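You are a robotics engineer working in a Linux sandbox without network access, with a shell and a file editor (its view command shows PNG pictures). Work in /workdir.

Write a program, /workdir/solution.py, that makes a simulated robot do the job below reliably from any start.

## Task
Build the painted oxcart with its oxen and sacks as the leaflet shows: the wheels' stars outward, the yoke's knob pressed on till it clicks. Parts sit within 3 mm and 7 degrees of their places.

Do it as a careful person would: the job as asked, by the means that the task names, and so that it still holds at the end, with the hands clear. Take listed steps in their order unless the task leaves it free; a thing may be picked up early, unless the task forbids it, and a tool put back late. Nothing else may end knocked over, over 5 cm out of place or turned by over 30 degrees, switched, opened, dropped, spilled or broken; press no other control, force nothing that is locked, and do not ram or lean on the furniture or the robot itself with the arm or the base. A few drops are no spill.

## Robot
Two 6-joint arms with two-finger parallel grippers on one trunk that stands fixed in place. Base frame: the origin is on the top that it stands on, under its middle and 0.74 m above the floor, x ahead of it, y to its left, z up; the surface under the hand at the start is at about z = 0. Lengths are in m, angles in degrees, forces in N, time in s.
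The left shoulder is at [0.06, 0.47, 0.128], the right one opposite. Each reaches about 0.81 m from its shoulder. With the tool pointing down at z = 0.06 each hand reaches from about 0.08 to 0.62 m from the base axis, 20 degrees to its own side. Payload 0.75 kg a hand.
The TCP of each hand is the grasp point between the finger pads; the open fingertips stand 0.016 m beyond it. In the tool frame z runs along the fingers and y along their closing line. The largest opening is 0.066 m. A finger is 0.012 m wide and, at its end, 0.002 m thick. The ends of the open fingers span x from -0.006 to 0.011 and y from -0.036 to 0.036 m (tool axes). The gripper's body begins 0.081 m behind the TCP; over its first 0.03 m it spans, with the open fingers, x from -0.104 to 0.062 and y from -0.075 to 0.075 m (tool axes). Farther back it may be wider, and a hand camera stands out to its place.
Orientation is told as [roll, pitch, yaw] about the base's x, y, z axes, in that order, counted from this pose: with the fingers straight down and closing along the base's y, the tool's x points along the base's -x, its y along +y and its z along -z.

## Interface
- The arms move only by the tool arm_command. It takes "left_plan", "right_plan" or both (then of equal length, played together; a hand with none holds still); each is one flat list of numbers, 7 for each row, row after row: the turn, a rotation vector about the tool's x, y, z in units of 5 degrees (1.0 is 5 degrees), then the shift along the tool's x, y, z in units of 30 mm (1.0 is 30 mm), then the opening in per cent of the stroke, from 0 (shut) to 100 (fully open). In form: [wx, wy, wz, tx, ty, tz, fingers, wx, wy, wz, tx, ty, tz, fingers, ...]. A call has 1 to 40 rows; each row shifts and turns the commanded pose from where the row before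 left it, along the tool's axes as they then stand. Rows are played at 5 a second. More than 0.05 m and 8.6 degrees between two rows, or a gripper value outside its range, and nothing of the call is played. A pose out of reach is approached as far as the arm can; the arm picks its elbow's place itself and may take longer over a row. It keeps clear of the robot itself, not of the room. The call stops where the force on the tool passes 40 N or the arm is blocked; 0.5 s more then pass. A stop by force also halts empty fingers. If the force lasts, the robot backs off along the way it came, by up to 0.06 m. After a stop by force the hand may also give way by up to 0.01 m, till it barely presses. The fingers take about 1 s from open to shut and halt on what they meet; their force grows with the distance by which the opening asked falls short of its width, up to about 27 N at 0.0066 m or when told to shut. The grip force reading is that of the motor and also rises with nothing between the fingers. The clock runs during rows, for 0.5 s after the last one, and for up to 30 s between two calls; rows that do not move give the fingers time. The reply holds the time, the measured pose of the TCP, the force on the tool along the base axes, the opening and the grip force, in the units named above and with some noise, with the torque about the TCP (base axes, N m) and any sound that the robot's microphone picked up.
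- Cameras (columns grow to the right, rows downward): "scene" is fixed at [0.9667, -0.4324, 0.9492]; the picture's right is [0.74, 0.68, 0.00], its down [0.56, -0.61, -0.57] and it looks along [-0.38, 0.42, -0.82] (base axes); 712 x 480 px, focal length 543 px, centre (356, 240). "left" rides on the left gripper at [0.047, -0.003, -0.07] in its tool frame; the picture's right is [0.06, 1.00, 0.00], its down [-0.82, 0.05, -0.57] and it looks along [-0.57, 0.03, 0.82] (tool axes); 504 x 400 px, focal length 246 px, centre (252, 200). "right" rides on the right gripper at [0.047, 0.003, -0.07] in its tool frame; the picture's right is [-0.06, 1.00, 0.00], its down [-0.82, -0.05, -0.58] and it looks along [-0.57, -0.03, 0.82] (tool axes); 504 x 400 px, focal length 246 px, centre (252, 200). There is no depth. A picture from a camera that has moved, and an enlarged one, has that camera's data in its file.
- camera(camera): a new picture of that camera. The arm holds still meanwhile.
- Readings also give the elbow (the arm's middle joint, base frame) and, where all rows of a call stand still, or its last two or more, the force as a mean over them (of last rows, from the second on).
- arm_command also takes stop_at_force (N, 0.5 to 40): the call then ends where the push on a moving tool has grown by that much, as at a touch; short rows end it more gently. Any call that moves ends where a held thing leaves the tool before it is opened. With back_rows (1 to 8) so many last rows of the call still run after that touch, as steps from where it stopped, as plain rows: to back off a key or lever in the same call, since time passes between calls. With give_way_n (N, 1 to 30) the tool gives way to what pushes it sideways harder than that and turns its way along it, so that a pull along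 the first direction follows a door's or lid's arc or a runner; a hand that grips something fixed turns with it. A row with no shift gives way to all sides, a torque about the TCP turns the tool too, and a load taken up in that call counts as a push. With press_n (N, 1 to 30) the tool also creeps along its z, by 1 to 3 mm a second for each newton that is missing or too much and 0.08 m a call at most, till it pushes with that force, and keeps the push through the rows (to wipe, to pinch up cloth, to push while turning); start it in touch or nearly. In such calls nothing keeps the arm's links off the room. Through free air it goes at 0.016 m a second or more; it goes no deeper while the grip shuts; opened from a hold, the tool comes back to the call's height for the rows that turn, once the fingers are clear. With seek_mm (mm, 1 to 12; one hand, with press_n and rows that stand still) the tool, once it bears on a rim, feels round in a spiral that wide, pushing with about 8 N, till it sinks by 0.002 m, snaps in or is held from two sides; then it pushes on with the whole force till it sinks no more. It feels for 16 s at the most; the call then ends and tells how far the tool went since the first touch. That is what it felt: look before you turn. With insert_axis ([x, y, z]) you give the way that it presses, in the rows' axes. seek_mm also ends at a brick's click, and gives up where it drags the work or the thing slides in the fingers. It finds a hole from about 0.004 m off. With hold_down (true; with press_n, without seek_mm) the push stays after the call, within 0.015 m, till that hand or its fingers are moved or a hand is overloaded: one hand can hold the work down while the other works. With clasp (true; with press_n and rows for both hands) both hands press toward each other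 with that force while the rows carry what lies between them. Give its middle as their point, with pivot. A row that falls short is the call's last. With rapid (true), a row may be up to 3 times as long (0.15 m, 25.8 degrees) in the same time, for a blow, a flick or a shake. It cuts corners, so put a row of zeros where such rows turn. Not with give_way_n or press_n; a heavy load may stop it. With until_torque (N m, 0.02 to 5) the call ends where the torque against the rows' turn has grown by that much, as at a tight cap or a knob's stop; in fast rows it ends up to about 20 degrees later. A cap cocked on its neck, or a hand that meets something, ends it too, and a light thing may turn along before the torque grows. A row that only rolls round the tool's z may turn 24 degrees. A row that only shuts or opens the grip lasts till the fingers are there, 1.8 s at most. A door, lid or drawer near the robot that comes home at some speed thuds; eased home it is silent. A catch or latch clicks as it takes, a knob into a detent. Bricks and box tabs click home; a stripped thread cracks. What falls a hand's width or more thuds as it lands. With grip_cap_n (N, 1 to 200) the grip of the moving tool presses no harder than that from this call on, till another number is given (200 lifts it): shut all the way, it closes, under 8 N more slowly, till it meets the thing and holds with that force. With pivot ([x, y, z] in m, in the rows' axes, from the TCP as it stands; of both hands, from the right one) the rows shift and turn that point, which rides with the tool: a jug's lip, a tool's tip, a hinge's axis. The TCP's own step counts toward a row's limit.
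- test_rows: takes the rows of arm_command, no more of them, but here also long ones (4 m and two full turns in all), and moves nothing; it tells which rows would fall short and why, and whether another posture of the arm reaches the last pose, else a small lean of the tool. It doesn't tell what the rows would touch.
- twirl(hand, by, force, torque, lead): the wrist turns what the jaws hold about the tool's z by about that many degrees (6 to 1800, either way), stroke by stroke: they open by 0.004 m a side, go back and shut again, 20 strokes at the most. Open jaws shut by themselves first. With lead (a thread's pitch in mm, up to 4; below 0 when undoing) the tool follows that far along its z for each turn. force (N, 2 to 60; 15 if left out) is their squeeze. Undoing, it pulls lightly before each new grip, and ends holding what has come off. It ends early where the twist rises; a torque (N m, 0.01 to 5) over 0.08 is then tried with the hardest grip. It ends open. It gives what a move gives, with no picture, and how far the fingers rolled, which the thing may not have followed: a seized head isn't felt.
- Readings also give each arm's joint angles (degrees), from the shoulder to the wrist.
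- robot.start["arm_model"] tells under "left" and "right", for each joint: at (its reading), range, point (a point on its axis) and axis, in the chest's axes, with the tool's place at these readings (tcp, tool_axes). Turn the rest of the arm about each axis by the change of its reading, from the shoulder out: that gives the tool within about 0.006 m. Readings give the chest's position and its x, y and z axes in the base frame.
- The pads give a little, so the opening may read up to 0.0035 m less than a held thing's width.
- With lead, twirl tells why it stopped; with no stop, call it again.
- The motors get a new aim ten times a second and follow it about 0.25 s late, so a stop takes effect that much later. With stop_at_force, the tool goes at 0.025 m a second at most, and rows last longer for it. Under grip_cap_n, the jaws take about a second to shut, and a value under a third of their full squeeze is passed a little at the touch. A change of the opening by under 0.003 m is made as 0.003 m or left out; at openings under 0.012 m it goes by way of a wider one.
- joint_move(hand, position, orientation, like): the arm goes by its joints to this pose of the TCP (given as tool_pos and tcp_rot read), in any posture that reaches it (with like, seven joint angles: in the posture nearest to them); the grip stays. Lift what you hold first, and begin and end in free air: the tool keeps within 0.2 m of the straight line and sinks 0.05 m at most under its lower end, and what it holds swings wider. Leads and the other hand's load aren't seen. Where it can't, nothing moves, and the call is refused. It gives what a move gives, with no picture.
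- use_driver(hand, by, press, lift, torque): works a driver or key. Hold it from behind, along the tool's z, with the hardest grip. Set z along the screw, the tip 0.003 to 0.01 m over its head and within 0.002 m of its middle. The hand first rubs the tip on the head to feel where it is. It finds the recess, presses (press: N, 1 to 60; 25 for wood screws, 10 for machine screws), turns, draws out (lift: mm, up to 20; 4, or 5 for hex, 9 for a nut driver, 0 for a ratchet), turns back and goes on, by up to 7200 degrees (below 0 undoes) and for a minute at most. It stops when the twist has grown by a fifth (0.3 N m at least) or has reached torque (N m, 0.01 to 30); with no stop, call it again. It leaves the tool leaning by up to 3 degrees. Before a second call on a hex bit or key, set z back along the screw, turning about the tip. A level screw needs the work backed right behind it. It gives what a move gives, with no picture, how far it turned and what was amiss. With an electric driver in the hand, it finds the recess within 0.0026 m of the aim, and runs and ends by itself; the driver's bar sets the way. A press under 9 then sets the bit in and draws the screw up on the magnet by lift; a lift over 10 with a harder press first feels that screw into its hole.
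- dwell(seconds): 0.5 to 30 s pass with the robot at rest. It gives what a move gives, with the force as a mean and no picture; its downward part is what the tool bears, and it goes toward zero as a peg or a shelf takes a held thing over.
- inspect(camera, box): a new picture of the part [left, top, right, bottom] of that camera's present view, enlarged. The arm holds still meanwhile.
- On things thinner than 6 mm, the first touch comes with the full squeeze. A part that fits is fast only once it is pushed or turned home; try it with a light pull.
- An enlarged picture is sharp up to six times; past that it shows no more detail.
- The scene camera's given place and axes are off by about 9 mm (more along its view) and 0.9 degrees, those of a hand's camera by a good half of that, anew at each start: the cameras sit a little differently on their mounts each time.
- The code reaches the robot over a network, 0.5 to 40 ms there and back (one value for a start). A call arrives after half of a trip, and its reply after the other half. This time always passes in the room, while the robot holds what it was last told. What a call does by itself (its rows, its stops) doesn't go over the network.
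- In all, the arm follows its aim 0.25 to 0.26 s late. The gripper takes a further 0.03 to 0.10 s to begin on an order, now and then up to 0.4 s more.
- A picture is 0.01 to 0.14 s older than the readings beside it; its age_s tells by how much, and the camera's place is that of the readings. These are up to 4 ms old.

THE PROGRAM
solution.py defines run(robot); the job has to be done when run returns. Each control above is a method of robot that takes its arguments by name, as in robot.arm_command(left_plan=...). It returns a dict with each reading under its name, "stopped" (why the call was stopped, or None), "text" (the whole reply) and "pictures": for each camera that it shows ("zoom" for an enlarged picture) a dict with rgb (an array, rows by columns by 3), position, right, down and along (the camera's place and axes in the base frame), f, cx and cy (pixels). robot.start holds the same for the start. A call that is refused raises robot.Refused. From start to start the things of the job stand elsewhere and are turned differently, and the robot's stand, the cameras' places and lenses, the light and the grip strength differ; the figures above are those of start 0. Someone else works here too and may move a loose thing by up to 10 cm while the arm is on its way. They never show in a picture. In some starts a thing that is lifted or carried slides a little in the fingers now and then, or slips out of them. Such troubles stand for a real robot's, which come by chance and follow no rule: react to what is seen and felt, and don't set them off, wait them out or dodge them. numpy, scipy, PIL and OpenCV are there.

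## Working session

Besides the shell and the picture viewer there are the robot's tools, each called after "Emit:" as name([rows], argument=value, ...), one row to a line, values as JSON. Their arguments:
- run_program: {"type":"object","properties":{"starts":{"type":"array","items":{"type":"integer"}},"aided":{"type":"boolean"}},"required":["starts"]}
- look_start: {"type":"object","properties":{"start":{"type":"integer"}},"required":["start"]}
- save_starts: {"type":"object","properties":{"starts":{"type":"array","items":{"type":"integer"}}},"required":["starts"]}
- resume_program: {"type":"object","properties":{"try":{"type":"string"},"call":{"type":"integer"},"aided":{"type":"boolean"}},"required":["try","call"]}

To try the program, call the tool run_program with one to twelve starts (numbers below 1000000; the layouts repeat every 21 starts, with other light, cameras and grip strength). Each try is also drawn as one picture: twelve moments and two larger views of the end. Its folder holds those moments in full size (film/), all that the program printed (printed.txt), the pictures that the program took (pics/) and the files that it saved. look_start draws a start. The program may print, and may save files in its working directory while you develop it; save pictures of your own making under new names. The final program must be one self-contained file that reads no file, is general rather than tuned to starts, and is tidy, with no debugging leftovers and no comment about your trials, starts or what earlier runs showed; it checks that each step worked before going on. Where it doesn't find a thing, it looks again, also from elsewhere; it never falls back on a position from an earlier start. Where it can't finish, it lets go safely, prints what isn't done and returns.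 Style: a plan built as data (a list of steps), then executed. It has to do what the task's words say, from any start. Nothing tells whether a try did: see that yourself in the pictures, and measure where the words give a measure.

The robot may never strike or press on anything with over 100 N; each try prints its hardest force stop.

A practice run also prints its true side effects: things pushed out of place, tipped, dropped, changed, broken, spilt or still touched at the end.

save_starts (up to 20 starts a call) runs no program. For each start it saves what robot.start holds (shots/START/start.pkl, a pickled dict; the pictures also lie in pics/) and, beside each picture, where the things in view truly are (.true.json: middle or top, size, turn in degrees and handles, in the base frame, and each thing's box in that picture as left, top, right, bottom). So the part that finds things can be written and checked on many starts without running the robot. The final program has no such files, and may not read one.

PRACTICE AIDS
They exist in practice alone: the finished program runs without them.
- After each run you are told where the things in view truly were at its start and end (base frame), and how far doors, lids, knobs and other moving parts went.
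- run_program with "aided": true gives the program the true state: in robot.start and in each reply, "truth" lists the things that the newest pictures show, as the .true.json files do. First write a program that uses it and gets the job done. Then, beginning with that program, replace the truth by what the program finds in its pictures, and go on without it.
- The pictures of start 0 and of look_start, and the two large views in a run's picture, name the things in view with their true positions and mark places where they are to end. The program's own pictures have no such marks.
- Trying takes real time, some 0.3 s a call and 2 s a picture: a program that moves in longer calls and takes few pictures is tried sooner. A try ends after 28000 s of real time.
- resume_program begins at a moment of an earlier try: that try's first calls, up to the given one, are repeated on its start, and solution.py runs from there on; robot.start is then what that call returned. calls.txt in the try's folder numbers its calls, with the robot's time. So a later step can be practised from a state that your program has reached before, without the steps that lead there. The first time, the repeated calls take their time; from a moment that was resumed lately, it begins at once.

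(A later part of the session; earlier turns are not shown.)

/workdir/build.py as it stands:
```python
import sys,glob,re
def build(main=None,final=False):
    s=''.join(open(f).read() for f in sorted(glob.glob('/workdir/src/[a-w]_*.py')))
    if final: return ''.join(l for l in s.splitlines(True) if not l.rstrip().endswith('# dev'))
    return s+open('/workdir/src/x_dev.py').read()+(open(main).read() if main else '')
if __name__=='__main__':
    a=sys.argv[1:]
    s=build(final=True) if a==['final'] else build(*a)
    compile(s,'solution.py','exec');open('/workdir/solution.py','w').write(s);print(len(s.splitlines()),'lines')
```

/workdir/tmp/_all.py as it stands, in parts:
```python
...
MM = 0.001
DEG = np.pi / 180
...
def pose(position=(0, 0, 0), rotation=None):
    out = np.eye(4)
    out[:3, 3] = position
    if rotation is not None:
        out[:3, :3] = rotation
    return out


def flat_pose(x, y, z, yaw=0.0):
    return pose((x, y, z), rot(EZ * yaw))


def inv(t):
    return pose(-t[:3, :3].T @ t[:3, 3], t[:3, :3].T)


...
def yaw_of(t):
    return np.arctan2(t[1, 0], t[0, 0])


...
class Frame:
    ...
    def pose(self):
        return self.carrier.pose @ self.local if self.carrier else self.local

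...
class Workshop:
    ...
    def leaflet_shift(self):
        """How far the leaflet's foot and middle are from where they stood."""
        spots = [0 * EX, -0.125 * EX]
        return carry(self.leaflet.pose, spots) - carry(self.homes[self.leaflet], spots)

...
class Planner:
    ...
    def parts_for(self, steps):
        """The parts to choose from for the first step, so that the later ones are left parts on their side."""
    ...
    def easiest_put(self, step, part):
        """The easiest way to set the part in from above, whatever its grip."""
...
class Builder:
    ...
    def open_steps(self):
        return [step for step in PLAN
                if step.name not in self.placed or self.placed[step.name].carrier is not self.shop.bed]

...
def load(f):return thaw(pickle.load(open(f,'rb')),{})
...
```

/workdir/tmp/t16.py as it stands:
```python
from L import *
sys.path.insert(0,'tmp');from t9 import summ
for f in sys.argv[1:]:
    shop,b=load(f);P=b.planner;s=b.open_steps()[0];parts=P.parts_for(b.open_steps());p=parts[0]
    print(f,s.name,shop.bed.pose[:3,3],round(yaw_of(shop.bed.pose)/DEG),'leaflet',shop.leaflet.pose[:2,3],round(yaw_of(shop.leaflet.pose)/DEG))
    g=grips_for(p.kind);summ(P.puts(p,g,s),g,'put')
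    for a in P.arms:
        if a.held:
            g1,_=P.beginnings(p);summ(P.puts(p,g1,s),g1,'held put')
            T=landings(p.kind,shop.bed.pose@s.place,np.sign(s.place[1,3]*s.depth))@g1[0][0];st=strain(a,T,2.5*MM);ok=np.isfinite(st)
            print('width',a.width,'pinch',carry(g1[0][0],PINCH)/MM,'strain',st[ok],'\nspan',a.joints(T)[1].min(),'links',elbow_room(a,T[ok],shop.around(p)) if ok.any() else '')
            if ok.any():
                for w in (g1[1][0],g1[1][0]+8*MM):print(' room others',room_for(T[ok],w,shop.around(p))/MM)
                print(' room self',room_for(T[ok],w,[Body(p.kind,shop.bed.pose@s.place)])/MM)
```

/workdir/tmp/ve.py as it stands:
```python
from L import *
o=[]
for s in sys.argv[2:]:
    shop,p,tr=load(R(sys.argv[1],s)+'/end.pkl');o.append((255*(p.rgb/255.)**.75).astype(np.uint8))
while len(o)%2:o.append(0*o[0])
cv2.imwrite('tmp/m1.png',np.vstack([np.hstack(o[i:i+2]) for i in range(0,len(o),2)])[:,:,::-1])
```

```bash
cd /workdir; ./py tmp/t16.py runs/047_start135/at1816.pkl runs/047_start135/at1836.pkl runs/047_start135/at1883.pkl runs/047_start135/at1931.pkl 2>&1 | cut -c1-300; cat src/g_plan.py
```

```text
runs/047_start135/at1816.pkl yoke [ 0.49 -0.03  0.  ] 1 leaflet [0.33 0.03] 3
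    put left 0 
    put right 4 216:8.2 156:8.2 351:11.0 350:14.0 [ 0.23  0.67 -0.71]
runs/047_start135/at1836.pkl yoke [ 0.49 -0.03  0.  ] 1 leaflet [0.33 0.03] 3
    put left 0 
    put right 4 216:8.2 156:8.2 351:11.0 350:14.0 [ 0.23  0.67 -0.71]
    held put left 0 
    held put right 0 
width 0.0177 pinch [ 0.21 -0.04  6.53] strain [] 
span 0.5987424250570815 links 
runs/047_start135/at1883.pkl yoke [ 0.49 -0.03  0.  ] 1 leaflet [0.33 0.03] 3
    put left 0 
    put right 3 216:8.2 156:8.2 350:14.1 [ 0.23  0.67 -0.71]
    held put left 0 
    held put right 0 
width 0.0177 pinch [-0.96  0.16  7.49] strain [6.63] 
span 0.5944024159532839 links [0.01]
 room others [1.35]
 room others [1.29]
 room self [2.58]
runs/047_start135/at1931.pkl yoke [ 0.49 -0.03  0.  ] 1 leaflet [0.33 0.03] 3
    put left 0 
    put right 5 216:8.1 156:8.1 351:10.6 493:11.6 350:13.6 [ 0.24  0.67 -0.71]
    held put left 0 
    held put right 0 
width 0.0177 pinch [ 1.12 -0.25  6.91] strain [6.9] 
span 0.5953000497907054 links [0.01]
 room others [0.85]
 room others [0.84]
 room self [2.1]


# ---------------------------------------------------------------- planning grips and ways

PICK_GAP, RELEASE_GAP, STAND_OFF, LIFT = 7 * MM, 4 * MM, 45 * MM, 35 * MM
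LONGEST_SPAN, BASE_RADIUS = 0.596, 0.135
PALM_ENDS = np.array([[0, -75, -88], [0, 75, -88], [-104, 0, -115], [60, 0, -80]]) * MM
SIGHT = unit([-0.45, 0, 0.9])
# Ways to raise the arm for a journey: degrees at the shoulder, and at the elbow to draw the hand in as well.
RAISES = ((0, 0), (3, 0), (8, 8), (7, 0), (18, 16), (15, 0), (25, 0), (38, 0))

# A stance is where a tool stands, how wide its jaws are open and the way that it can come and leave by.
Stance = namedtuple("Stance", "cost tool opening way_out")


@lru_cache(maxsize=None)
def gripper_cloud():
    """Points on the gripper, closer together near the tips; how each moves with the jaws; the margin it needs."""
    rows = []
    for kind, side in GRIPPER:
        points = SHAPES[kind].skin(2 * MM if side else 6 * MM)
        away = points - PINCH - 25 * MM * EZ
        cells = (8 * np.c_[unit(away), np.log(norm(away))]).round()
        points = points[np.unique(cells, axis=0, return_index=True)[1]]
        rows.append(np.c_[points, np.full(len(points), side / 2)])
    rows = np.random.default_rng(0).permutation(np.vstack(rows))
    return rows[:, :3], np.outer(rows[:, 3], EY), 0.04 * norm(rows[:, :3] - PINCH)


def carry_all(poses, points):
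    return points @ np.swapaxes(poses[..., :3, :3], -1, -2) + poses[..., None, :3, 3]


def shift_all(poses, by):
    poses = poses.copy()
    poses[..., :3, 3] += by
    return poses


def room_for(tools, openings, bodies, every=1, far=0.016):
    """How far the gripper stays clear of everything at each of these poses."""
    points, slides, margins = (v[::every] for v in gripper_cloud())
    points = carry_all(tools, points + np.multiply.outer(openings, slides))
    return (clearance(points, bodies, far) - margins).min(-1)


def elbow_room(arm, tools, bodies):
    """How far upper arm and forearm stay clear of everything with the tool at each of these poses."""
    q, shoulder = arm.joints(tools)[0] + arm.offsets[:6], arm.shoulder + arm.offsets[9:12]
    pitch = q[:, 1] + UPPER_BEND
    upper = np.c_[np.sin(pitch) * np.cos(q[:, 0]), np.sin(pitch) * np.sin(q[:, 0]), np.cos(pitch)]
    elbow, wrist = shoulder + UPPER_ARM * upper, tools[:, :3, 3] - WRIST * tools[:, :3, 2]
    points = np.r_[np.linspace(shoulder, elbow, 9)[3:], np.linspace(elbow, wrist, 9)]
    return clearance(points, bodies, 0.055).min(0) - 0.04


def strain(arm, tools, slack=0.0):
    """How awkward each tool pose is for the arm; endless where it is out of reach."""
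    q, span = arm.joints(tools)
    cost = ((np.maximum(span - 0.53, 0) / 0.035) ** 3 + (np.maximum(35 * DEG - q[..., 4], 0) / 0.2) ** 2
            + 0.25 * q[..., 3] ** 2 + 0.08 * q[..., 5] ** 2 + 0.8 * (1 + tools[..., 2, 2])
            + (np.maximum(tools[..., 2, :3] @ SIGHT + 0.3, 0) / 0.35) ** 2)
    clear_of_base = norm((carry_all(tools, PALM_ENDS) - arm.shoulder)[..., :2]).min(-1) > BASE_RADIUS
    in_reach = (span < LONGEST_SPAN + slack) & ((q > JOINT_LOW) & (q < JOINT_HIGH)).all(-1)
    return np.where(clear_of_base & in_reach, cost, np.inf)


@lru_cache(maxsize=None)
def grips_for(kind):
    """All ways to pinch a kind of part: tool poses in the part's frame, widths and costs."""
    grips = []
    for hold in KINDS[kind].holds:
        for flip, angle in itertools.product(BOTH, range(0, 360, 5 if kind == "yoke" else 10)):
            turn = tool_rotation(flip * hold.closing, rot(hold.closing * angle * DEG)[abs(hold.closing).argmin()])
            grips.append((pose(np.array(hold.point) * MM - turn @ PINCH, turn), hold.width * MM, hold.cost))
    tools, widths, costs = map(np.array, zip(*grips))
    points, slides, _ = gripper_cloud()
    points = carry_all(tools, points + np.multiply.outer(widths, slides))
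    fits = SHAPES[kind].clearance(points.reshape(-1, 3), MM).reshape(len(tools), -1).min(1) > -2.5 * MM
    return tools[fits], widths[fits], costs[fits]


def twins(kind, place, count=36):
    """Poses that look the same as the given one; of a round thing, this many."""
    count = KINDS[kind].fold or count
    return place @ np.array([flat_pose(0, 0, 0, 2 * np.pi * k / count) for k in range(count)])


def landings(kind, place, outer_side=0):
    """The poses in which a part may be let go at a place: an ox set on an edge of its base rocks upright.

    Into a pocket, which has an outer side, an ox goes with a corner of that side first, and well clear of the rim.
    """
    if kind not in OXEN:
        return twins(kind, place)
    rolls = -outer_side * np.array([9, 11.5, 14]) if outer_side else (0, -5, 5, -9, 9, -14, 14)
    poses = []
    for roll, pitch in itertools.product(rolls, (3.5, -3.5) if outer_side else (0,)):
        toward = np.sign([pitch, -roll, 0])
        corner, clear = (toward * [41, 14, 0] - 16 * EX) * MM, toward * [3, 3.7, 0] * MM * abs(outer_side)
        poses.append(pose(corner - clear, rot(EY * pitch * DEG) @ rot(EX * roll * DEG)) @ pose(-corner))
    return place @ np.array(poses)


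def stances(arm, places, grips, openings, lead, bodies, askew=(), slack=0.0):
    """The best stance for each grip on a part at any of these places, as {number of the grip: stance}.

    The part is to be moved by lead from there. Where the shutting jaws can turn the part straight, they may
    stand askew: by pairs of a turn about the vertical and a lean (degrees). The margins are cut by slack.
    """
    exact, tools, costs = places[None] @ grips[:, None] @ pose(PINCH), [], []
    for turn, lean in ((0, 0), *askew):
        tool = exact.copy()
        tool[..., :3, :3] = rot(EZ * turn * DEG) @ exact[..., :3, :3] @ rot(EX * lean * DEG)
        tools.append(tool @ pose(-PINCH))
        costs.append(0.7 * strain(arm, tools[-1], slack) + 0.3 * strain(arm, shift_all(tools[-1], lead), slack)
                     + (turn ** 2 + lean ** 2) / 250 + 0.7 * (lean != 0))
    tipping = 40 * (places[:, 2, 2].max() - places[:, 2, 2])
    tools, costs = np.concatenate(tools, 1), np.concatenate(costs + tipping, 1)
    usable = np.isfinite(costs)
    room = elbow_room(arm, tools[usable], bodies)
    costs[usable] += (np.maximum(0.01 - room, 0) / 0.007) ** 2
    usable[usable] = room + 3 * slack > 0
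    numbers, tools, costs = np.nonzero(usable)[0], tools[usable], costs[usable]
    for every in (40, 8, 1):
        room = room_for(tools, openings[numbers], bodies, every)
        numbers, tools, costs, room = (v[room + slack > 0.5 * MM] for v in (numbers, tools, costs, room))
    costs = costs + (np.maximum(5 * MM - room, 0) / (3 * MM)) ** 2
    order = np.lexsort((costs, numbers))
    order = order[np.arange(len(order)) - np.searchsorted(numbers[order], numbers[order]) < 2]
    numbers, tools, costs, room = (v[order] for v in (numbers, tools, costs, room))
    found = {}
    for upward in (0.5, 0, 1):
        ways = unit(upward * EZ - (1 - upward) * tools[:, :3, 2])
        passing = np.array([shift_all(tools, ways * STAND_OFF * part) for part in (0.2, 0.45, 0.7, 1)])
        left = room_for(passing, openings[numbers], bodies, 3).min(0)
        narrowing = np.maximum(np.minimum(room, 5 * MM) - left, 0)
        totals = costs + 0.1 * strain(arm, passing[-1], slack) + (narrowing / (2 * MM)) ** 2
        for number, total, tool, way, spare in zip(numbers, totals, tools, ways, left):
            if spare + slack > 0.5 * MM and total < (found[number].cost - 0.1 if number in found else np.inf):
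                found[number] = Stance(total, tool, openings[number], way)
    return found


def joint_line(a, b):
    count = 1 + int(norm((b - a) / [3.2, 3.2, 4.5, 7, 6, 7]) / DEG)
    return np.linspace(a, b, count + 1)[1:]


def route(arm, goal, bodies):
    """Joint angles that lead to the goal's: clear of all things, but with a load low near the table's edge."""
    load = carry(arm.held.local, arm.held.shape.skin(8 * MM)) if arm.held else PINCH[None]
    width = arm.width if arm.held else arm.opening

    def room_along(tools):
        return np.minimum(room_for(tools, width, bodies, 4, 0.035),
                          clearance(carry_all(tools, load), bodies, 0.03).min(1))

    ends, best = np.array([arm.tool.pose, arm.tool_at(goal)]), (np.inf, None)
    least, tightest = min(0, room_along(ends)[0] - MM), min(0, elbow_room(arm, ends, bodies).min() - 2 * MM)
    for raises in sorted(itertools.product(RAISES, repeat=2), key=lambda pair: pair[0][0] + pair[1][0]):
        cost = (raises[0][0] + raises[1][0]) / 30
        if cost >= best[0]:
            break
        high = [q + np.array([0, -min(lift * DEG, max(q[1] - JOINT_LOW[1], 0)), fold * DEG, 0, 0, 0])
                for q, (lift, fold) in zip((arm.q, goal), raises)]
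        corners = [arm.q, *high, goal]
        path = np.vstack([joint_line(a, b) for a, b in zip(corners, corners[1:]) if (a != b).any()] or [goal])
        tools = np.array([arm.tool_at(q) for q in np.vstack([path, (path[1:] + path[:-1]) / 2])])
        room = room_along(tools)
        cost += np.sum((np.maximum(0.025 - room, 0) / 0.015) ** 4)
        if arm.held:
            cost += np.clip((tools[:, 0, 3] - 0.5) / 0.15, 0, 1) ** 2 @ tools[:, 2, 3]
        if (cost < best[0] and room.min() > least
                and (elbow_room(arm, tools[len(path):], bodies)[2:-2] > tightest).all()):
            best = cost, path
    if best[1] is None:
        raise Trouble(f"the {arm.hand} arm has no clear way")
    return best[1]


def pointing_at(point, ahead, rolls):
    """Tool poses from all sides above that bring a point of the tool's frame to the given one."""
    turns = [rot(EZ * heading * DEG) @ rot(-EY * tilt * DEG) @ DOWN @ rot(EZ * roll * DEG)
             for heading, tilt, roll in itertools.product(range(0, 360, 20), range(5, 70, 12), rolls)]
    return np.array([pose(point - turn @ ahead, turn) for turn in turns])


def viewpoints(arm, point, distance, bodies):
    """Tool poses from which the hand's camera has a clear view of the point, the easiest first."""
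    tools = pointing_at(point, SIGHT * distance + arm.eye.local[:3, 3], (0, 180))
    costs = strain(arm, tools) + 3 * (1 + tools[:, 2, :3] @ SIGHT)
    tools = tools[np.argsort(costs)[:np.isfinite(costs).sum()]]
    tools = tools[elbow_room(arm, tools, bodies) > 0]
    lines = point - np.multiply.outer(np.linspace(0.03, distance, 20), tools[:, :3, :3] @ SIGHT)
    return tools[(room_for(tools, STROKE, bodies, 4, 0.045) > 0.03) & (clearance(lines, bodies, MM).min(0) > 0)]
```

```bash
cd /workdir; cat > tmp/t20.py <<'E'
from L import *
shop,b=load(sys.argv[1]);P=b.planner;s=b.open_steps()[0];parts=P.parts_for(b.open_steps());p=parts[0]
for t in shop.things:
    if t.carrier is None: print(t.kind,(t.pose[:3,3]*1000).round(),round(yaw_of(t.pose)/DEG), (shop.homes[t][:3,3]*1000).round() if t in shop.homes else '')
print(b.pushes.values(), shop.leaflet_shift()/MM)
now=shop.bed.pose
for dx,dy,da in [(0,0,0),(0,-10,0),(0,-20,0),(0,-40,0),(0,0,-5),(0,0,-10),(0,0,-20),(0,0,5),(0,0,10),(0,0,20),(-10,0,0),(-20,0,0),(0,60,0),(0,80,0),(0,100,0)]:
    shop.bed.pose=pose((dx*MM,dy*MM,0))@now@flat_pose(0,0,0,da*DEG)
    print(dx,dy,da,round(P.easiest_put(s,p).cost,1))
E
./py tmp/t20.py runs/047_start135/at1816.pkl; ./py tmp/ve.py 47 135 138
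```

```text
bed [488. -33.   0.] 1 [544. -27.   0.]
left tray [482. 342.   0.] -1 [482. 342.   0.]
right tray [ 449. -320.   -0.] -5 [ 450. -319.   -0.]
leaflet [326.  34.  -0.] 3 [370. 104.  -0.]
yoke [ 653. -428.   10.] 132 
knob [693. 388.  10.] -1 
dict_values([2, 1, 1]) [[-43.34 -70.09  -0.  ]
 [-43.14 -76.27   0.05]]
0 0 0 8.2
0 -10 0 7.1
0 -20 0 6.2
0 -40 0 5.0
0 0 -5 5.6
0 0 -10 4.2
0 0 -20 3.0
0 0 5 14.1
0 0 10 11.3
0 0 20 9.2
-10 0 0 6.4
-20 0 0 5.2
0 60 0 13.2
0 80 0 11.9
0 100 0 10.9
```

View /workdir/tmp/m1.png

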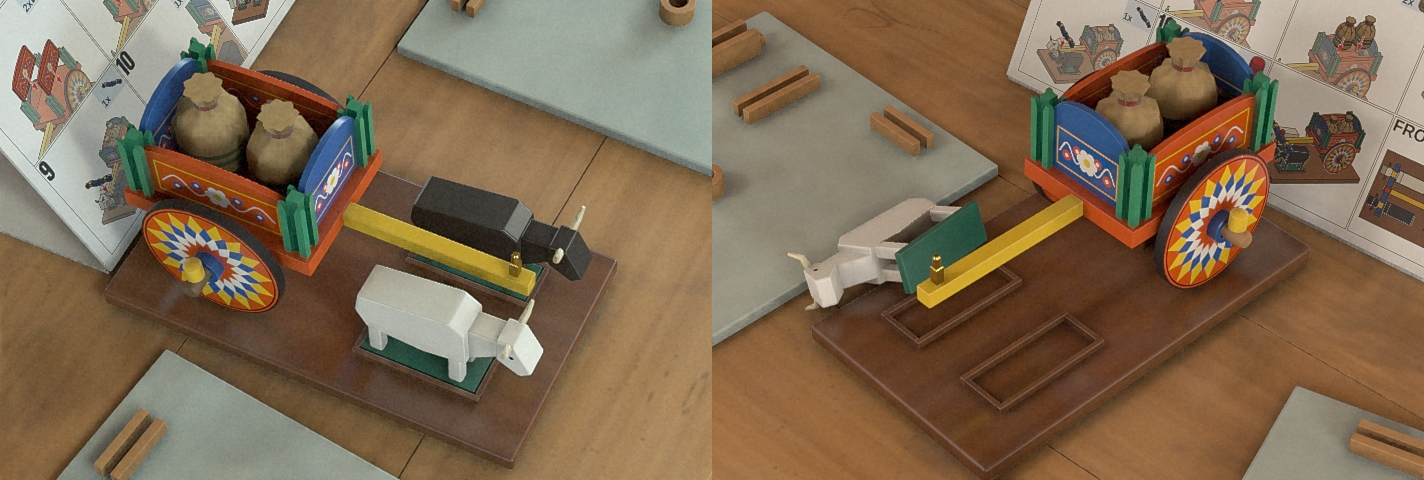

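```bash
cd /workdir; grep -n -i -A12 'def yoke\|"yoke":' src/c_parts.py | head -70; grep -n "UPPER_ARM\b.*=\|FOREARM.*=" src/*.py; grep -n "in hand" src/*.py
```

```text
51:def yoke_pieces():
52-    cuts = [(0, 0), (20.45, 0.15), (32.95, 5), (47.2, 5), (60.05, -0.15), (67, 2.1)]
53-    pieces = [("yellow" if i == 2 else "blue",
54-               sawn([(s * x, z + h) for x, z in cuts[i:i + 2] for h in (0, 11.85)], 6.5))
55-              for i in range(5) for s in BOTH]
56-    return pieces + [("blue", turned([(0, 9.45), (11.85, 9.45)])), ("hole", post(0, 0, 3.0, -0.02, 12.2))]
57-
58-
59-def panel_pieces(paint, half, inner, crest):
60-    """A painted border round a patterned field, under a curved crest."""
61-    outer = crest[0][0]
62-    return [("pattern", box(-inner, inner, -half, half, 5, 35.3)), (paint, box(-inner, inner, -half, half, 0, 5)),
63-            (paint, sawn(mirrored([(outer, 35.3), *crest]), half)),
--
97:    "white ox": ox_pieces("white"), "black ox": ox_pieces("black"), "yoke": yoke_pieces(),
98-    "knob": [("crimson", turned([(0, 7.7), (9.45, 7.7)])),
99-             ("crimson", turned([(9.45, 7.4), (15.0, 7.4), (16.5, 0.25)])),
100-             ("hole", turned([(-0.02, 3), (0, 3)], sides=12))],
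101-    "finger 1": finger_pieces(1), "finger -1": finger_pieces(-1),
102-    "palm": [("robot", box(-24, 24, -75, 75, -100, -70)), ("robot", box(-32, 32, -30, 30, -210, -95)),
103-             ("robot", box(-104, -30, -25, 25, -145, -88))],
104-    "lens": [("robot", sawn([(39, -72), (51, -60), (63, -72), (65, -86), (20, -83), (20, -74)], 11))],
105-    "work space": [("plain", box(-165, 165, -135, 135, 0, 200))],
106-    "shade": [("plain", box(AXLE_X - 55, AXLE_X + 55, -32, 32, DECK_TOP, DECK_TOP + 30))],
107-    "link": [("robot", box(-35, 335, -30, 30, -30, 30))]}
108-PIECES.update({f"full {hand} tray": tray_pieces(-side) + [
109-    (paint, carry(place, points * MM) / MM) for kind, place in racked_parts(-side) for paint, points in PIECES[kind]]
--
138:    "yoke": Kind("blue", 2, (UPRIGHT, (0, 1, 0), (0, 0, 1)),
139-                 (*(Hold((0, 0, 7.5), rot(EZ * turn * DEG) @ EY, 19, abs(turn) / 40) for turn in (0, -20, 20)),
140-                  Hold((22, 0, 8), EY, 13, 2), Hold((40, 0, 11), EY, 13, 3), Hold((40, 0, 11), EZ, 12, 3))),
141-    "knob": Kind("crimson", 0, (UPRIGHT, (1, 0, 0), (0, 0, 1)),
142-                 (Hold((0, 0, 8.5), EX, 15.3, 0), Hold((0, 2.5, 8.5), EX, 15.3, 2.5)))}
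143-
144-
145-def nearest_twin(kind, place, like):
146-    """Of the poses that look the same as place, the one that is turned most like the other."""
147-    m, fold = place[:3, :3].T @ like[:3, :3], KINDS[kind].fold
148-    turn = np.arctan2(m[1, 0] - m[0, 1], m[0, 0] + m[1, 1])
149-    return place @ flat_pose(0, 0, 0, turn - wrap(turn * fold) / fold if fold else turn)
150-
src/a_geom.py:110:UPPER_ARM, UPPER_BEND, FOREARM, WRIST = 0.3059, 11.22 * DEG, 0.300, 0.1998
src/j_work.py:102:        note("in hand", twist_between(inv(self.move.grip), part.local) / TWIST_UNITS)  # dev
src/j_work.py:181:            note("try", attempt, self.to_go() / MM, self.off_line() / MM, self.tilt() / DEG, "in hand", twist_between(inv(self.move.grip), self.part.local) / TWIST_UNITS)  # dev
src/j_work.py:257:            note("try", turn, lowest / MM, self.off_line() / MM, self.tilt() / DEG, "in hand", twist_between(inv(self.move.grip), self.part.local) / TWIST_UNITS, toward)  # dev
```

```bash
cd /workdir; cat > tmp/y1.py <<'E'
import glob,re
for run in sorted(glob.glob('runs/03[89]_*')+glob.glob('runs/04[17]_*')):
    L=open(run+'/printed.txt').read().splitlines() if not glob.glob(run+'/log.txt') else open(run+'/log.txt').read().splitlines()
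    out=[]
    for i,l in enumerate(L):
        if 'STEP GET yoke' in l:
            ih=[x for x in L[i:i+30] if '] in hand' in x]
            nx=[x for x in L[i+1:i+40] if 'STEP' in x]
            out.append(re.sub(r'\s+',' ',l.split('yoke')[1].split(' x ')[0]+(ih[0].split('hand')[1][:22] if ih else '')+' -> '+(nx[0].split('yoke',1)[1].split(' z')[0] if nx and 'yoke' in nx[0] else '')))
    print(run[5:],' | '.join(out[:3]))
E
ls runs/047_start135 | grep -v pkl; python3 tmp/y1.py
```

```text
calls.txt
film
film.png
out.txt
pics
printed.txt
solution.py
trace.txt
038_start23 
038_start25 
038_start27 
038_start35 
038_start37 
038_start38 
038_start40 
038_start41 
038_start45 
038_start47 
038_start50 
038_start55 
039_start42 
039_start43 
039_start49 
039_start51 
039_start52 
039_start53 
039_start54 
039_start57 
039_start60 
039_start66 
039_start74 
039_start76 
041_start100 
041_start103 
041_start104 
041_start108 
041_start110 
041_start112 
041_start113 
041_start114 
041_start116 
041_start118 
041_start119 
041_start120 
047_start126 
047_start127 
047_start128 
047_start130 
047_start132 
047_start134 
047_start135 
047_start136 
047_start138 
047_start141 
047_start143 
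047_start144 
```

```bash
cd /workdir; sed -i "s#L=open.*#L=open(run+'/trace.txt').read().splitlines()#" tmp/y1.py; python3 tmp/y1.py | cut -c1-260; grep -n -A6 "def turned" src/*.py
```

```text
038_start23 
038_start25 
038_start27 
038_start35 
038_start37 
038_start38 
038_start40 
038_start41 
038_start45 
038_start47 
038_start50 
038_start55 
039_start42 
039_start43 
039_start49 
039_start51 
039_start52 
039_start53 
039_start54 
039_start57 
039_start60 
039_start66 
039_start74 
039_start76 
041_start100 
041_start103 
041_start104 
041_start108 
041_start110 
041_start112 
041_start113 
041_start114 
041_start116 
041_start118 
041_start119 
041_start120 
047_start126 
047_start127 
047_start128 
047_start130 
047_start132 
047_start134 
047_start135 
047_start136 
047_start138 
047_start141 
047_start143 
047_start144 
src/b_shape.py:18:def turned(profile, at=(0, 0, 0), axis=2, sides=24):
src/b_shape.py-19-    """A solid of revolution from (height, radius) pairs."""
src/b_shape.py-20-    a = np.arange(sides) * 2 * np.pi / sides
src/b_shape.py-21-    rings = [np.stack([r * np.cos(a), r * np.sin(a), h + 0 * a], 1) for h, r in profile]
src/b_shape.py-22-    return np.roll(np.vstack(rings), axis + 1, 1) + at
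src/b_shape.py-23-
src/b_shape.py-24-
```

```bash
cd /workdir; cat G; ls -la runs/047_start135/*.txt; sed -i "s#trace.txt#out.txt#" tmp/y1.py; python3 tmp/y1.py | cut -c1-260
```

```text
#!/bin/sh
# G run start from to [pattern]
awk -F'[][]' -v a=$3 -v b=$4 '{split($2,x," "); if (x[1]>=a && x[1]<=b) print}' runs/$(echo 00$1 | grep -o "...$")_start$2/out.txt | grep -E "${5:-.}" | sed 's/  */ /g' | cut -c1-${W:-170}
-rw-r--r-- 1 agent agent  59260 Jan  1  1970 runs/047_start135/calls.txt
-rw-r--r-- 1 agent agent  98813 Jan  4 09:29 runs/047_start135/out.txt
-rw-r--r-- 1 agent agent     22 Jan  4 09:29 runs/047_start135/printed.txt
-rw-r--r-- 1 agent agent 188141 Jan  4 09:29 runs/047_start135/trace.txt
038_start23  R 6.26 z [ 0.03 0.77 -0.64] [ 0.88 0.35 0.32 1 -> R 1.29
038_start25  R 5.16 z [-0.06 0.76 -0.64] [-0.36 -0.11 -0.13 0 -> R 1.8
038_start27  R 5.32 z [ 0.11 0.76 -0.64] [ 6.53 -1.03 0.26 0 -> R 3.8 |  R 5.27 z [ 0.03 0.77 -0.64] [ 0.55 -0.32 0.01 0 -> R 1.41
038_start35  R 2.3 z [ 0.03 0.17 -0.98] [ 0.25 -0.18 0.3 0 -> R 1.26
038_start37  R 6.38 z [ 0.24 0.6 -0.77] [ 4.08 0.18 3.97 0 -> R 4.94
038_start38  R 6.37 z [ 0.09 0.64 -0.76] [ 5.37 0.04 0.37 0 -> R 3.77 |  R 5.18 z [ 0.02 0.77 -0.64] [ 0.11 -0.46 0.53 -0 -> R 1.28
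038_start40  R 10.05 z [ 0.07 0.77 -0.64] [ 6.61 -0.51 0.26 -2 -> HAND R 12.32
038_start41  R 10.41 z [ 0.16 0.63 -0.76] [ 6.55 0.07 0.3 0 -> STOP yoke R 10.73 |  HAND R 21.83 z [ 0.19 0.74 -0.65] [-0.2 0.21 -0.03 0 -> HAND R 20.58
038_start45  R 8.17 z [-0.01 0.77 -0.64] [ 6.87 -0.06 -0.58 -0 -> STOP yoke R 12.41 |  R 9.7 z [ 0.01 0.65 -0.76] [-6.21 -0.16 -0.07 0 -> HAND R 12.91
038_start47  R 2.38 z [ 0.01 0.17 -0.98] [ 0.22 -0.08 0.02 0 -> R 2.73
038_start50  R 4.1 z [-0.02 0.17 -0.98] [ 0.4 0.17 -0.65 -0 -> R 0.95
038_start55 
039_start42  R 5.69 z [ 0.08 0.76 -0.64] [ 6.42 -2.38 -0.09 -0 -> R 5.97
039_start43  R 7.21 z [ 0.16 0.62 -0.77] [ 2.77 0.24 3.96 0 -> R 4.87
039_start49  R 6.91 z [ 0.21 0.61 -0.77] [ 2.58 0.18 2.98 1 -> R 4.34
039_start51  R 7.2 z [ 0.13 0.76 -0.64] [ 5.94 0.08 -0.18 -1 -> R 4.12
039_start52  R 4.95 z [-0. 0.64 -0.77] [ 0.67 0.23 1. 0 -> R 1.36
039_start53  STOP [ 0.32 -0.01 0.08 0 -> STOP yoke R 12.4 |  R 8.3 z [ 0.15 0.75 -0.64] [ 6.43 0.25 -0.25 -0 -> STOP yoke R 13.27 |  R 10.97 z [ 0.15 0.75 -0.64] [ 5.87 -0.91 -0.96 1 -> STOP yoke R 14.19
039_start54  R 6.0 z [ 0.06 0.64 -0.76] [-4.17 -0.4 0.83 -2 -> R 2.79
039_start57  R 7.25 z [ 0.1 0.64 -0.76] [-5.81 0.27 0.43 0 -> R 5.56
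039_start60  R 7.88 z [-0.02 0.77 -0.64] [-6.42 0.69 -0.24 1 -> HAND R 11.12
039_start66  R 4.66 z [ 0.05 0.64 -0.76] [-0. 0.43 -0.14 -0 -> R 4.73 |  R 4.73 z [ 0.05 0.64 -0.76] [-0. 0.43 -0.14 -0 -> R 1.06
039_start74  STOP [-0.36 0.2 0.48 0 -> STOP yoke R 12.13 |  R 8.46 z [ 0.2 0.74 -0.64] [ 5.82 0.43 -0.66 0 -> STOP yoke R 13.86 |  R 8.73 z [ 0.21 0.74 -0.64] [-6.13 -0.27 -0.11 0 -> R 7.86
039_start76  R 2.49 z [-0.05 0.34 -0.94] [ 0.09 0.21 -0.06 0 -> R 0.71
041_start100  R 5.32 z [ 0.18 0.55 -0.82] [ 3.38 0.16 4.89 -0 -> R 5.98
041_start103  R 6.22 z [ 0.19 0.62 -0.76] [ 4.25 0.22 5.4 -0 -> R 6.86
041_start104  R 6.78 z [ 0.25 0.59 -0.77] [ 3.17 -0.09 3.91 0 -> R 5.38
041_start108  R 8.33 z [-0.04 0.77 -0.64] [ 0.61 -0.34 0.09 -0 -> R 4.2
041_start110  R 1.95 z [ 0.02 0.17 -0.98] [-0.01 -0.14 0.03 -0 -> R 2.48
041_start112  R 5.97 z [ 0.25 0.59 -0.76] [ 2.75 -0.02 3.6 0 -> R 2.52
041_start113 
041_start114  R 13.09 z [ 0.21 0.68 -0.71] [ 4.3 -0.08 5.05 -0 -> STOP yoke R 17.82 |  R 11.09 z [-0.02 0.82 -0.57] [-0.12 0.02 0.18 0 -> R 6.2
041_start116  STOP [-0.03 -0.09 -0.35 -0 -> STOP yoke R 10.99 |  R 7.78 z [ 0.09 0.82 -0.57] [-0.08 0.32 0.19 -0 -> R 3.5
041_start118  R 3.65 z [ 0.15 0.4 -0.91] [-0.45 0.05 0.3 -0 -> R 0.28
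041_start119  R 1.4 z [ 0.04 0.17 -0.98] [ 0.23 -0.14 0.07 -0 -> R 0.38
041_start120  R 5.15 z [ 0.05 0.71 -0.71] [-0.05 -0.15 0.48 -1 -> R 1.42
047_start126  R 5.23 z [ 0.01 0.82 -0.57] [ 0.22 0.95 0.32 1 -> R 2.07
047_start127  R 6.48 z [ 0.19 0.62 -0.77] [ 2.41 0.66 3.48 1 -> R 1.44
047_start128  R 6.81 z [-0.07 0.76 -0.64] [-0.14 0.21 -0.18 -0 -> R 2.05
047_start130  R 4.33 z [ 0.06 0.64 -0.76] [-0.81 0.17 -0.37 -0 -> R 1.28
047_start132  R 4.68 z [ 0.09 0.76 -0.64] [ 0.17 -0.22 0.06 -0 -> R 1.73
047_start134  R 4.39 z [ 0.04 0.26 -0.97] [ 0.61 0.34 -0.2 -0 -> STOP yoke R 4.62 |  R 1.51 z [ 0.04 0.26 -0.97] [-0.33 -0.14 0.19 0 -> R 1.7
047_start135  R 12.24 z [ 0.23 0.67 -0.71] [ 4.93 -0.32 5.37 -0 -> STOP yoke R 18.38 |  R 13.52 z [ 0.23 0.67 -0.71] [ 3.21 -0.09 3.93 0 -> STOP yoke R 17.98 |  R 14.49 z [ 0.23 0.67 -0.71] [ 3.8 -0.12 3.75 0 -> STOP yoke R 19.8
047_start136  R 4.62 z [ 0.08 0.64 -0.77] [-0.18 0.06 -0.03 1 -> R 0.85
047_start138 
047_start141  R 5.25 z [ 0.04 0.71 -0.71] [-0.32 0.16 0.04 0 -> R 1.32
047_start143  R 5.91 z [ 0.09 0.64 -0.77] [ 0.41 -0.08 -0.35 -0 -> R 2.02
047_start144  R 5.15 z [ 0.03 0.71 -0.71] [-0.15 -0.31 0.22 0 -> R 1.17
```

```bash
cd /workdir; cat > tmp/t21.py <<'E'
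from L import *
import re
for run in sorted(glob.glob('runs/04[17]_*')):
    L=open(run+'/out.txt').read().splitlines()
    o=[]
    for l in L:
        if 'STEP PUT yoke' in l:
            n=int(l[1:].split()[0]);shop,b=load(f'{run}/at{n}.pkl')
            a=[a for a in b.arms if a.held][0];g=inv(a.held.local);y=g[:3,1]*np.sign(g[1,1])
            o.append(round(np.degrees(np.arctan2(-y[0],y[1])),1))
    print(run,o)
E
./py tmp/t21.py
```

```text
runs/041_start100 [np.float64(-14.1)]
runs/041_start103 [np.float64(-13.1)]
runs/041_start104 [np.float64(-15.0)]
runs/041_start108 [np.float64(-0.4)]
runs/041_start110 [np.float64(0.0)]
runs/041_start112 [np.float64(-15.5)]
runs/041_start113 []
runs/041_start114 [np.float64(-13.4), np.float64(0.0)]
runs/041_start116 [np.float64(-0.3), np.float64(0.0)]
runs/041_start118 [np.float64(0.1)]
runs/041_start119 [np.float64(0.1)]
runs/041_start120 [np.float64(0.3)]
runs/047_start126 [np.float64(0.4)]
runs/047_start127 [np.float64(-15.8)]
runs/047_start128 [np.float64(-0.0)]
runs/047_start130 [np.float64(0.2)]
runs/047_start132 [np.float64(0.2)]
runs/047_start134 [np.float64(-0.3), np.float64(0.1)]
runs/047_start135 [np.float64(-12.7), np.float64(-15.0), np.float64(-14.7), np.float64(-13.1), np.float64(-14.4), np.float64(-14.7), np.float64(-14.1), np.float64(-14.8), np.float64(-15.4), np.float64(-13.1), np.float64(-15.1), np.float64(-13.7), np.float64(-14.8), np.float64(-13.8)]
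runs/047_start136 [np.float64(-0.1)]
runs/047_start138 []
runs/047_start141 [np.float64(-0.2)]
runs/047_start143 [np.float64(-0.0)]
runs/047_start144 [np.float64(0.3)]
```

```bash
cd /workdir; W=200 ./G 47 138 1567 2000 | grep -v "catch up\|track " | head -150
```

```text
[1567 1492] look151 right dtool [ 0.02 -0.04 0.02 0. -0.28 0.15] share 0.76 0.86 white ox 0.78/0.83
[1567 1492] in hand [ 0.43 -0.32 -0.4 0.06 -0.23 0.16]
[1567 1492] STEP PUT white ox R 1.2 z [ 0.3 0.21 -0.93] x [-0.95 0.17 -0.27]
[1571 1499] look152 right dtool [-0.19 -0.07 0.43 0.15 0.05 0.66] share 0.55 0.92 white ox 0.70/0.70
[1574 1504] feed 20.86 [-1. -0.17 0. ] [-0.16 0.12 -0.03]
[1575 1506] feed 14.49 [ 0.39 -0.09 -0. ] [ 0.01 -0.02 -0.03]
[1576 1506] feed 12.77 [-0.04 -0.07 -0. ] [-0.03 -0.02 -0.01]
[1579 1506] look153 right dtool [-0.08 0.05 0.08 0.11 0.26 0.03] share 0.55 0.91 white ox 0.72/0.74
[1580 1508] feed 5.63 [-0.78 -1.18 -0. ] [-0.36 0.1 0.04]
[1581 1509] feed 4.6 [-0.25 -0.32 -0. ] [-0.16 -0.11 0.05]
[1582 1510] feed 2.47 [-0.79 -1. -0. ] [-0.21 -0. 0.12]
[1583 1511] slide 2.15 [-0.55 -0.01 0. ] [ 0.07 0.13 -0.3 ] [3.4 5.4 4.9]
[1584 1512] slide 1.39 [-2.33 2.33 0.01] [ 0.21 0.13 -0.43] [0.1 2. 3.3]
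[1585 1512] slide 1.28 [-3.52 3.88 0.01] [ 0.24 0.14 -0.43] [ 5.7 10.3 8. ]
[1586 1513] feed 1.32 [-2.79 4.21 0.02] [ 0.36 0.02 -0.48]
[1587 1514] feed 1.32 [-2.69 4.21 0.02] [ 0.36 0.01 -0.48]
[1590 1514] look154 right dtool [-0.06 0.07 0.04 0.14 0.11 0.16] share 0.58 0.9 white ox 0.67/0.80
[1590 1514] try 0 0.94 [-2.8 4.63 0.02] [ 0.77 0.6 -0.72] in hand [-0.99 0.35 0.54 -0.09 1.24 0.29] [ 1. -1. 0.]
[1598 1521] look155 right dtool [-0.03 0.06 0.05 0.04 0.25 -0.29] share 0.73 0.89 white ox 0.69/0.84
[1598 1521] left at [-0.25 4.2 -1.26 -1.49 -0.09 2.15]
[1602 1528] look156 right dtool [ 0.09 0.08 -0.03 -0.28 -0.56 -1.3 ] share 0.8 0.89 white ox 0.88/0.84
[1607 1528] STEP GET white ox R 3.55 z [ 0.3 0.17 -0.94] x [ 0.95 -0.15 0.28]
[1611 1540] look157 right dtool [-0.07 -0.04 0.27 -0.43 0.61 1.82] share 0.8 0.88 white ox 0.86/0.82
[1616 1544] look158 right dtool [-0.24 -0.11 0.05 -0.21 -0.02 -0.89] share 0.86 0.88 white ox 0.85/0.83
[1619 1549] grasp miss [-0.3 0.57 -0.73] width 27.4 27.0
[1620 1550] lift [ 1.69 -0.89 6.19] []
[1621 1551] lift [ 1.65 -0.84 11.73] []
[1622 1552] lift [-1.3 -0.3 21.99] []
[1623 1553] lift [-0.72 0.47 35.09] []
[1626 1553] look159 right dtool [-0.08 -0.02 0.08 0.09 -0.06 -0.71] share 0.83 0.92 white ox 0.86/0.74
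[1626 1553] in hand [ 1.67 -1.26 0.03 -0.62 -1.72 -2.54]
[1626 1553] STEP PUT white ox STOP white ox R 7.6 z [-0.36 0.03 -0.93] x [-0.93 -0. 0.36]
[1630 1564] look160 right dtool [ 0.12 -0.25 -0.16 0.01 -0.43 0.39] share 0.82 0.81 white ox 0.91/0.76
[1632 1567] feed 14.02 [-0.61 0.55 0. ] [ 0.01 -0.25 -0.12]
[1633 1568] feed 6.34 [0.35 0.83 0. ] [ 0. 0.04 -0.09]
[1636 1568] look161 right dtool [-0.08 0.04 -0.02 -0.11 0.07 -0.11] share 0.86 0.84 white ox 0.91/0.85
[1637 1570] feed 4.33 [0.57 0.65 0. ] [0.12 0.18 0.1 ]
[1638 1571] feed 2.4 [0.95 0.26 0. ] [-0.13 -0.14 0.05]
[1639 1572] feed 1.59 [ 0.04 -0.56 -0. ] [-0.15 -0.21 0.06]
[1640 1572] feed 1.27 [ 0.22 -0.06 -0. ] [-0.05 -0.2 -0.16]
[1641 1573] feed 1.27 [ 0.22 -0.06 -0. ] [-0.05 -0.2 -0.16]
[1644 1573] look162 right dtool [-0.04 0.02 -0. 0.02 0. -0.16] share 0.8 0.84 white ox 0.91/0.84
[1644 1573] try 1 1.19 [ 0.53 0.04 -0. ] [ 0.03 -0.11 -0.11] in hand [-0.83 0.98 -0.72 0.3 1.24 -0.33]
[1652 1579] look163 right dtool [-0.1 0.14 -0.1 -0.23 0.07 -0.13] share 0.75 0.83 white ox 0.69/0.82
[1652 1579] left at [-0.04 0.46 -0.29 0.79 0.58 1.16]
[1657 1579] STEP GET white ox R 5.29 z [ 0.25 0.18 -0.95] x [ 0.97 -0.12 0.23]
[1661 1583] look164 right dtool [ 0.18 -0. 0.2 -0. 0. -0.08] share 0.7 0.84 white ox 0.91/0.85
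[1666 1586] look165 right dtool [ 0.03 -0.13 0.05 -0.22 -0.56 0.42] share 0.87 0.84 white ox 0.92/0.85
[1669 1590] grasp miss [-0.5 0.08 -0.53] width 27.2 27.0
[1670 1591] lift [ 0.62 -0.63 4.64] []
[1671 1592] lift [-0.1 -0.49 13.44] []
[1672 1593] lift [ 0.48 0.08 22.49] []
[1673 1594] lift [-0.9 -0.02 35.07] []
[1676 1594] look166 right dtool [ 0.05 -0.06 0.04 0.15 0.07 -0.5 ] share 0.93 0.78 white ox 0.93/0.88
[1676 1594] in hand [ 0.47 -0.15 -0.07 -0.72 -0.42 -1.2 ]
[1676 1594] STEP PUT white ox R 2.66 z [ 0.25 0.17 -0.95] x [ 0.97 -0.12 0.23]
[1680 1601] look167 right dtool [-0.19 -0.07 0.02 -0.26 -0.31 0.58] share 0.79 0.91 white ox 0.93/0.59
[1683 1608] feed 16.71 [-0.56 -0.65 -0. ] [-0.13 -0.18 0.09]
[1684 1609] feed 12.65 [0.11 0.36 0. ] [ 0.02 -0.02 -0.08]
[1687 1609] look168 right dtool [-0.06 0.03 0.28 -0.33 0.25 -0.12] share 0.77 0.92 white ox 0.89/0.74
[1688 1611] feed 8.06 [ 0.27 -0.3 -0. ] [-0.24 0.08 -0.22]
[1689 1612] feed 6.14 [ 1.25 -0.51 -0. ] [-0.07 -0.04 -0.15]
[1690 1613] feed 5.01 [ 0.7 -0.37 -0. ] [ 0.09 -0.14 0.12]
[1691 1614] feed 6.2 [1.93 2.36 0.01] [ 0.59 -0.4 0.09]
[1692 1615] feed 1.14 [-1.83 -2.36 -0.01] [-0.58 0.45 -0.06]
[1693 1616] slide 2.71 [0.39 0.35 0. ] [-0.08 0. 0.01] [15.2 16.4 0.6]
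[1694 1617] slide 3.85 [0.52 0.64 0. ] [ 0.03 -0.14 -0.03] [14.9 17.7 -0.8]
[1695 1618] slide 4.27 [1.61 1.68 0. ] [ 0.32 -0.27 -0.23] [16.9 19.4 -0.8]
[1696 1619] feed 4.45 [1.49 1.8 0.01] [ 0.41 -0.39 -0.09]
[1697 1620] feed 4.16 [1.38 1.79 0.01] [ 0.42 -0.4 -0.01]
[1698 1620] feed 4.15 [1.38 1.77 0.01] [ 0.4 -0.39 -0.01]
[1701 1620] look169 right dtool [-0.04 -0.06 0.08 0.07 0.19 -0.08] share 0.76 0.91 white ox 0.90/0.73
[1701 1620] try 0 3.25 [2.03 2.07 0.01] [ 0.61 -0.97 -0.2 ] in hand [ 0.56 0.03 0.77 0.45 -0.55 0.03] [-1. -1. 0.]
[1709 1628] look170 right dtool [-0.05 0.1 0.09 -0.03 0.14 -0.5 ] share 0.79 0.9 white ox 0.57/0.80
[1709 1628] left at [12. 0.46 0.28 0.61 1.73 3.23]
[1714 1641] look171 right dtool [ 0.09 0.03 -0.04 0.16 -0.26 0.28] share 0.83 0.91 white ox 0.63/0.80
[1719 1641] STEP GET white ox R 7.49 z [ 0.41 0.19 -0.89] x [-0.91 0.16 -0.39]
[1723 1651] look172 right dtool [-0.12 0.08 0.17 0.06 0.47 0.29] share 0.79 0.9 white ox 0.77/0.81
[1728 1655] look173 right dtool [-0.21 0.02 0.07 0.07 -0.04 0.34] share 0.61 0.9 white ox 0.87/0.75
[1735 1662] grasp miss [0.03 0.55 0.79] width 27.4 27.0
[1736 1663] lift [-0.21 0.32 7.88] []
[1737 1664] lift [ 0.2 0.44 13.56] []
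[1738 1665] lift [ 0.81 1.01 21.41] []
[1739 1666] lift [-0.04 -0.93 33.67] []
[1742 1666] look174 right dtool [-0.07 0.07 0.04 0.26 0.04 -0.73] share 0.89 0.91 white ox 0.78/0.71
[1742 1666] in hand [ 1.32 -0.36 0.24 0.14 -0.77 0.18]
[1742 1666] STEP PUT white ox R 5.81 z [ 0.41 0.22 -0.89] x [-0.91 0.16 -0.38]
[1746 1669] look175 right dtool [ 0.06 -0.06 0.05 -0.01 -0.04 0.59] share 0.68 0.91 white ox 0.84/0.69
[1747 1671] feed 18.14 [0.04 0.13 0. ] [-0.17 0.18 -0.27]
[1748 1672] feed 11.3 [-0.77 -0.45 -0. ] [-0.2 0.21 0.08]
[1751 1672] look176 right dtool [-0.02 -0.06 -0.01 -0.06 0.35 0.21] share 0.57 0.91 white ox 0.81/0.75
[1752 1674] feed 7.31 [-0.38 -0.01 0. ] [ 0.04 0.04 -0.12]
[1753 1675] feed 6.83 [0.44 0.11 0. ] [ 0.12 -0.05 -0.15]
[1754 1676] feed 4.63 [0.11 0.15 0. ] [ 0.19 -0.05 -0.09]
[1755 1677] feed 1.8 [ 0.04 -0.06 -0. ] [ 0.06 0.08 -0.13]
[1756 1678] slide 2.46 [1.56 0.58 0. ] [ 0.2 -0.17 -0.25] [15.6 16.6 0.5]
[1757 1679] slide 2.81 [1.56 1.14 0. ] [ 0.38 -0.23 -0.37] [16. 15.8 -1.5]
[1758 1680] slide 4.02 [1.8 1.42 0. ] [ 0.4 -0.32 -0.33] [17. 15.9 -0.7]
[1759 1680] feed 4.01 [1.77 1.41 0. ] [ 0.4 -0.34 -0.26]
[1760 1681] feed 2.93 [1.2 0.64 0. ] [ 0.5 -0.26 -0.4 ]
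[1761 1682] feed 3.1 [0.85 0.32 0. ] [ 0.35 -0.12 -0.38]
[1762 1683] feed 2.5 [1.59 0.85 0. ] [ 0.48 -0.22 -0.21]
[1763 1684] feed 2.4 [1.63 0.79 0. ] [ 0.53 -0.16 -0.29]
[1764 1685] feed 2.31 [1.71 0.79 0. ] [ 0.59 -0.14 -0.27]
[1767 1685] look177 right dtool [-0.18 0.08 0.13 0.25 -0.05 0.1 ] share 0.58 0.91 white ox 0.78/0.76
[1767 1685] try 0 0.9 [3.66 2.53 0.01] [ 2.4 -1.64 -0.85] in hand [-1.71 -1.79 1.1 -1.7 2.12 0.82] [-1. -1. 0.]
[1775 1694] look178 right dtool [ 0.06 0.04 -0.01 0.03 0.16 0.1 ] share 0.53 0.83 white ox 0.00/0.03
[1775 1694] ! lost white ox
[1775 1694] TROUBLE the white ox isn't where it should be
[1782 1700] look179 right dtool [ 0.2 -0.02 -0.25 -0.54 -0.6 -0.35] share 0.89 0.87
[1784 1700] confirmed white ox [-100.8 0.03 -106.4 0.03 -76.25 0.14]
[1784 1700] ! lost white ox
[1791 1709] spot white ox scene 0.19
[1794 1720] look180 left dtool [ 0.15 0.14 0.13 -0.1 1.28 -0.65] share 0.77 0.81
[1805 1720] spot white ox left 0.19
[1809 1740] look181 right dtool [ 0.1 -0.03 -0.21 0.29 -1.11 0.03] share 0.9 0.8
[1820 1740] spot white ox right 0.1
[1824 1755] look182 left dtool [-0.1 -0.24 -0.03 -0.49 0.88 0.15] share 0.79 0.74
[1835 1755] spot white ox left 0.04
[1839 1769] look183 right dtool [ 0.13 0.04 -0.11 -0.44 -0.05 0.16] share 0.87 0.78
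[1850 1769] spot white ox right 0.06
[1854 1784] look184 left dtool [-0.08 -0.14 0.04 -0.36 0.84 0.01] share 0.89 0.85
[1865 1784] spot white ox left 0.12
[1869 1804] look185 right dtool [ 0. -0.09 -0.14 -0.4 -0. 0.07] share 0.89 0.8
[1880 1804] spot white ox right 0.06
[1884 1820] look186 left dtool [ 0.05 0.03 0.21 -0.57 0.44 0.7 ] share 0.97 0.77
[1895 1820] spot white ox left 0.11
[1899 1836] look187 right dtool [ 0.14 0.11 -0.03 -0.46 -0.87 0.32] share 0.96 0.8
[1910 1836] spot white ox right 0.1
[1914 1849] look188 left dtool [ 0.02 -0.12 -0.08 -0.13 -0.6 -0.19] share 0.88 0.78
[1925 1849] spot white ox left 0.11
[1929 1862] look189 right dtool [ 0.08 -0.08 -0.05 0.27 -0.44 0.25] share 0.75 0.8
[1940 1862] spot white ox right 0.06
[1944 1876] look190 left dtool [-0.14 0. -0.03 0.53 1.01 0.43] share 0.76 0.84
[1955 1876] spot white ox left 0.13
[1959 1894] look191 right dtool [ 0.18 0.14 -0.13 0.21 -0.81 0.54] share 0.76 0.85
[1970 1894] spot white ox right 0.09
[1980 1894] TROUBLE no white ox is to be seen
[1991 1909] spot white ox scene 0.1
[1994 1935] look192 left dtool [ 0.02 0.1 0.16 0.13 0.75 -0.22] share 0.75 0.82
```

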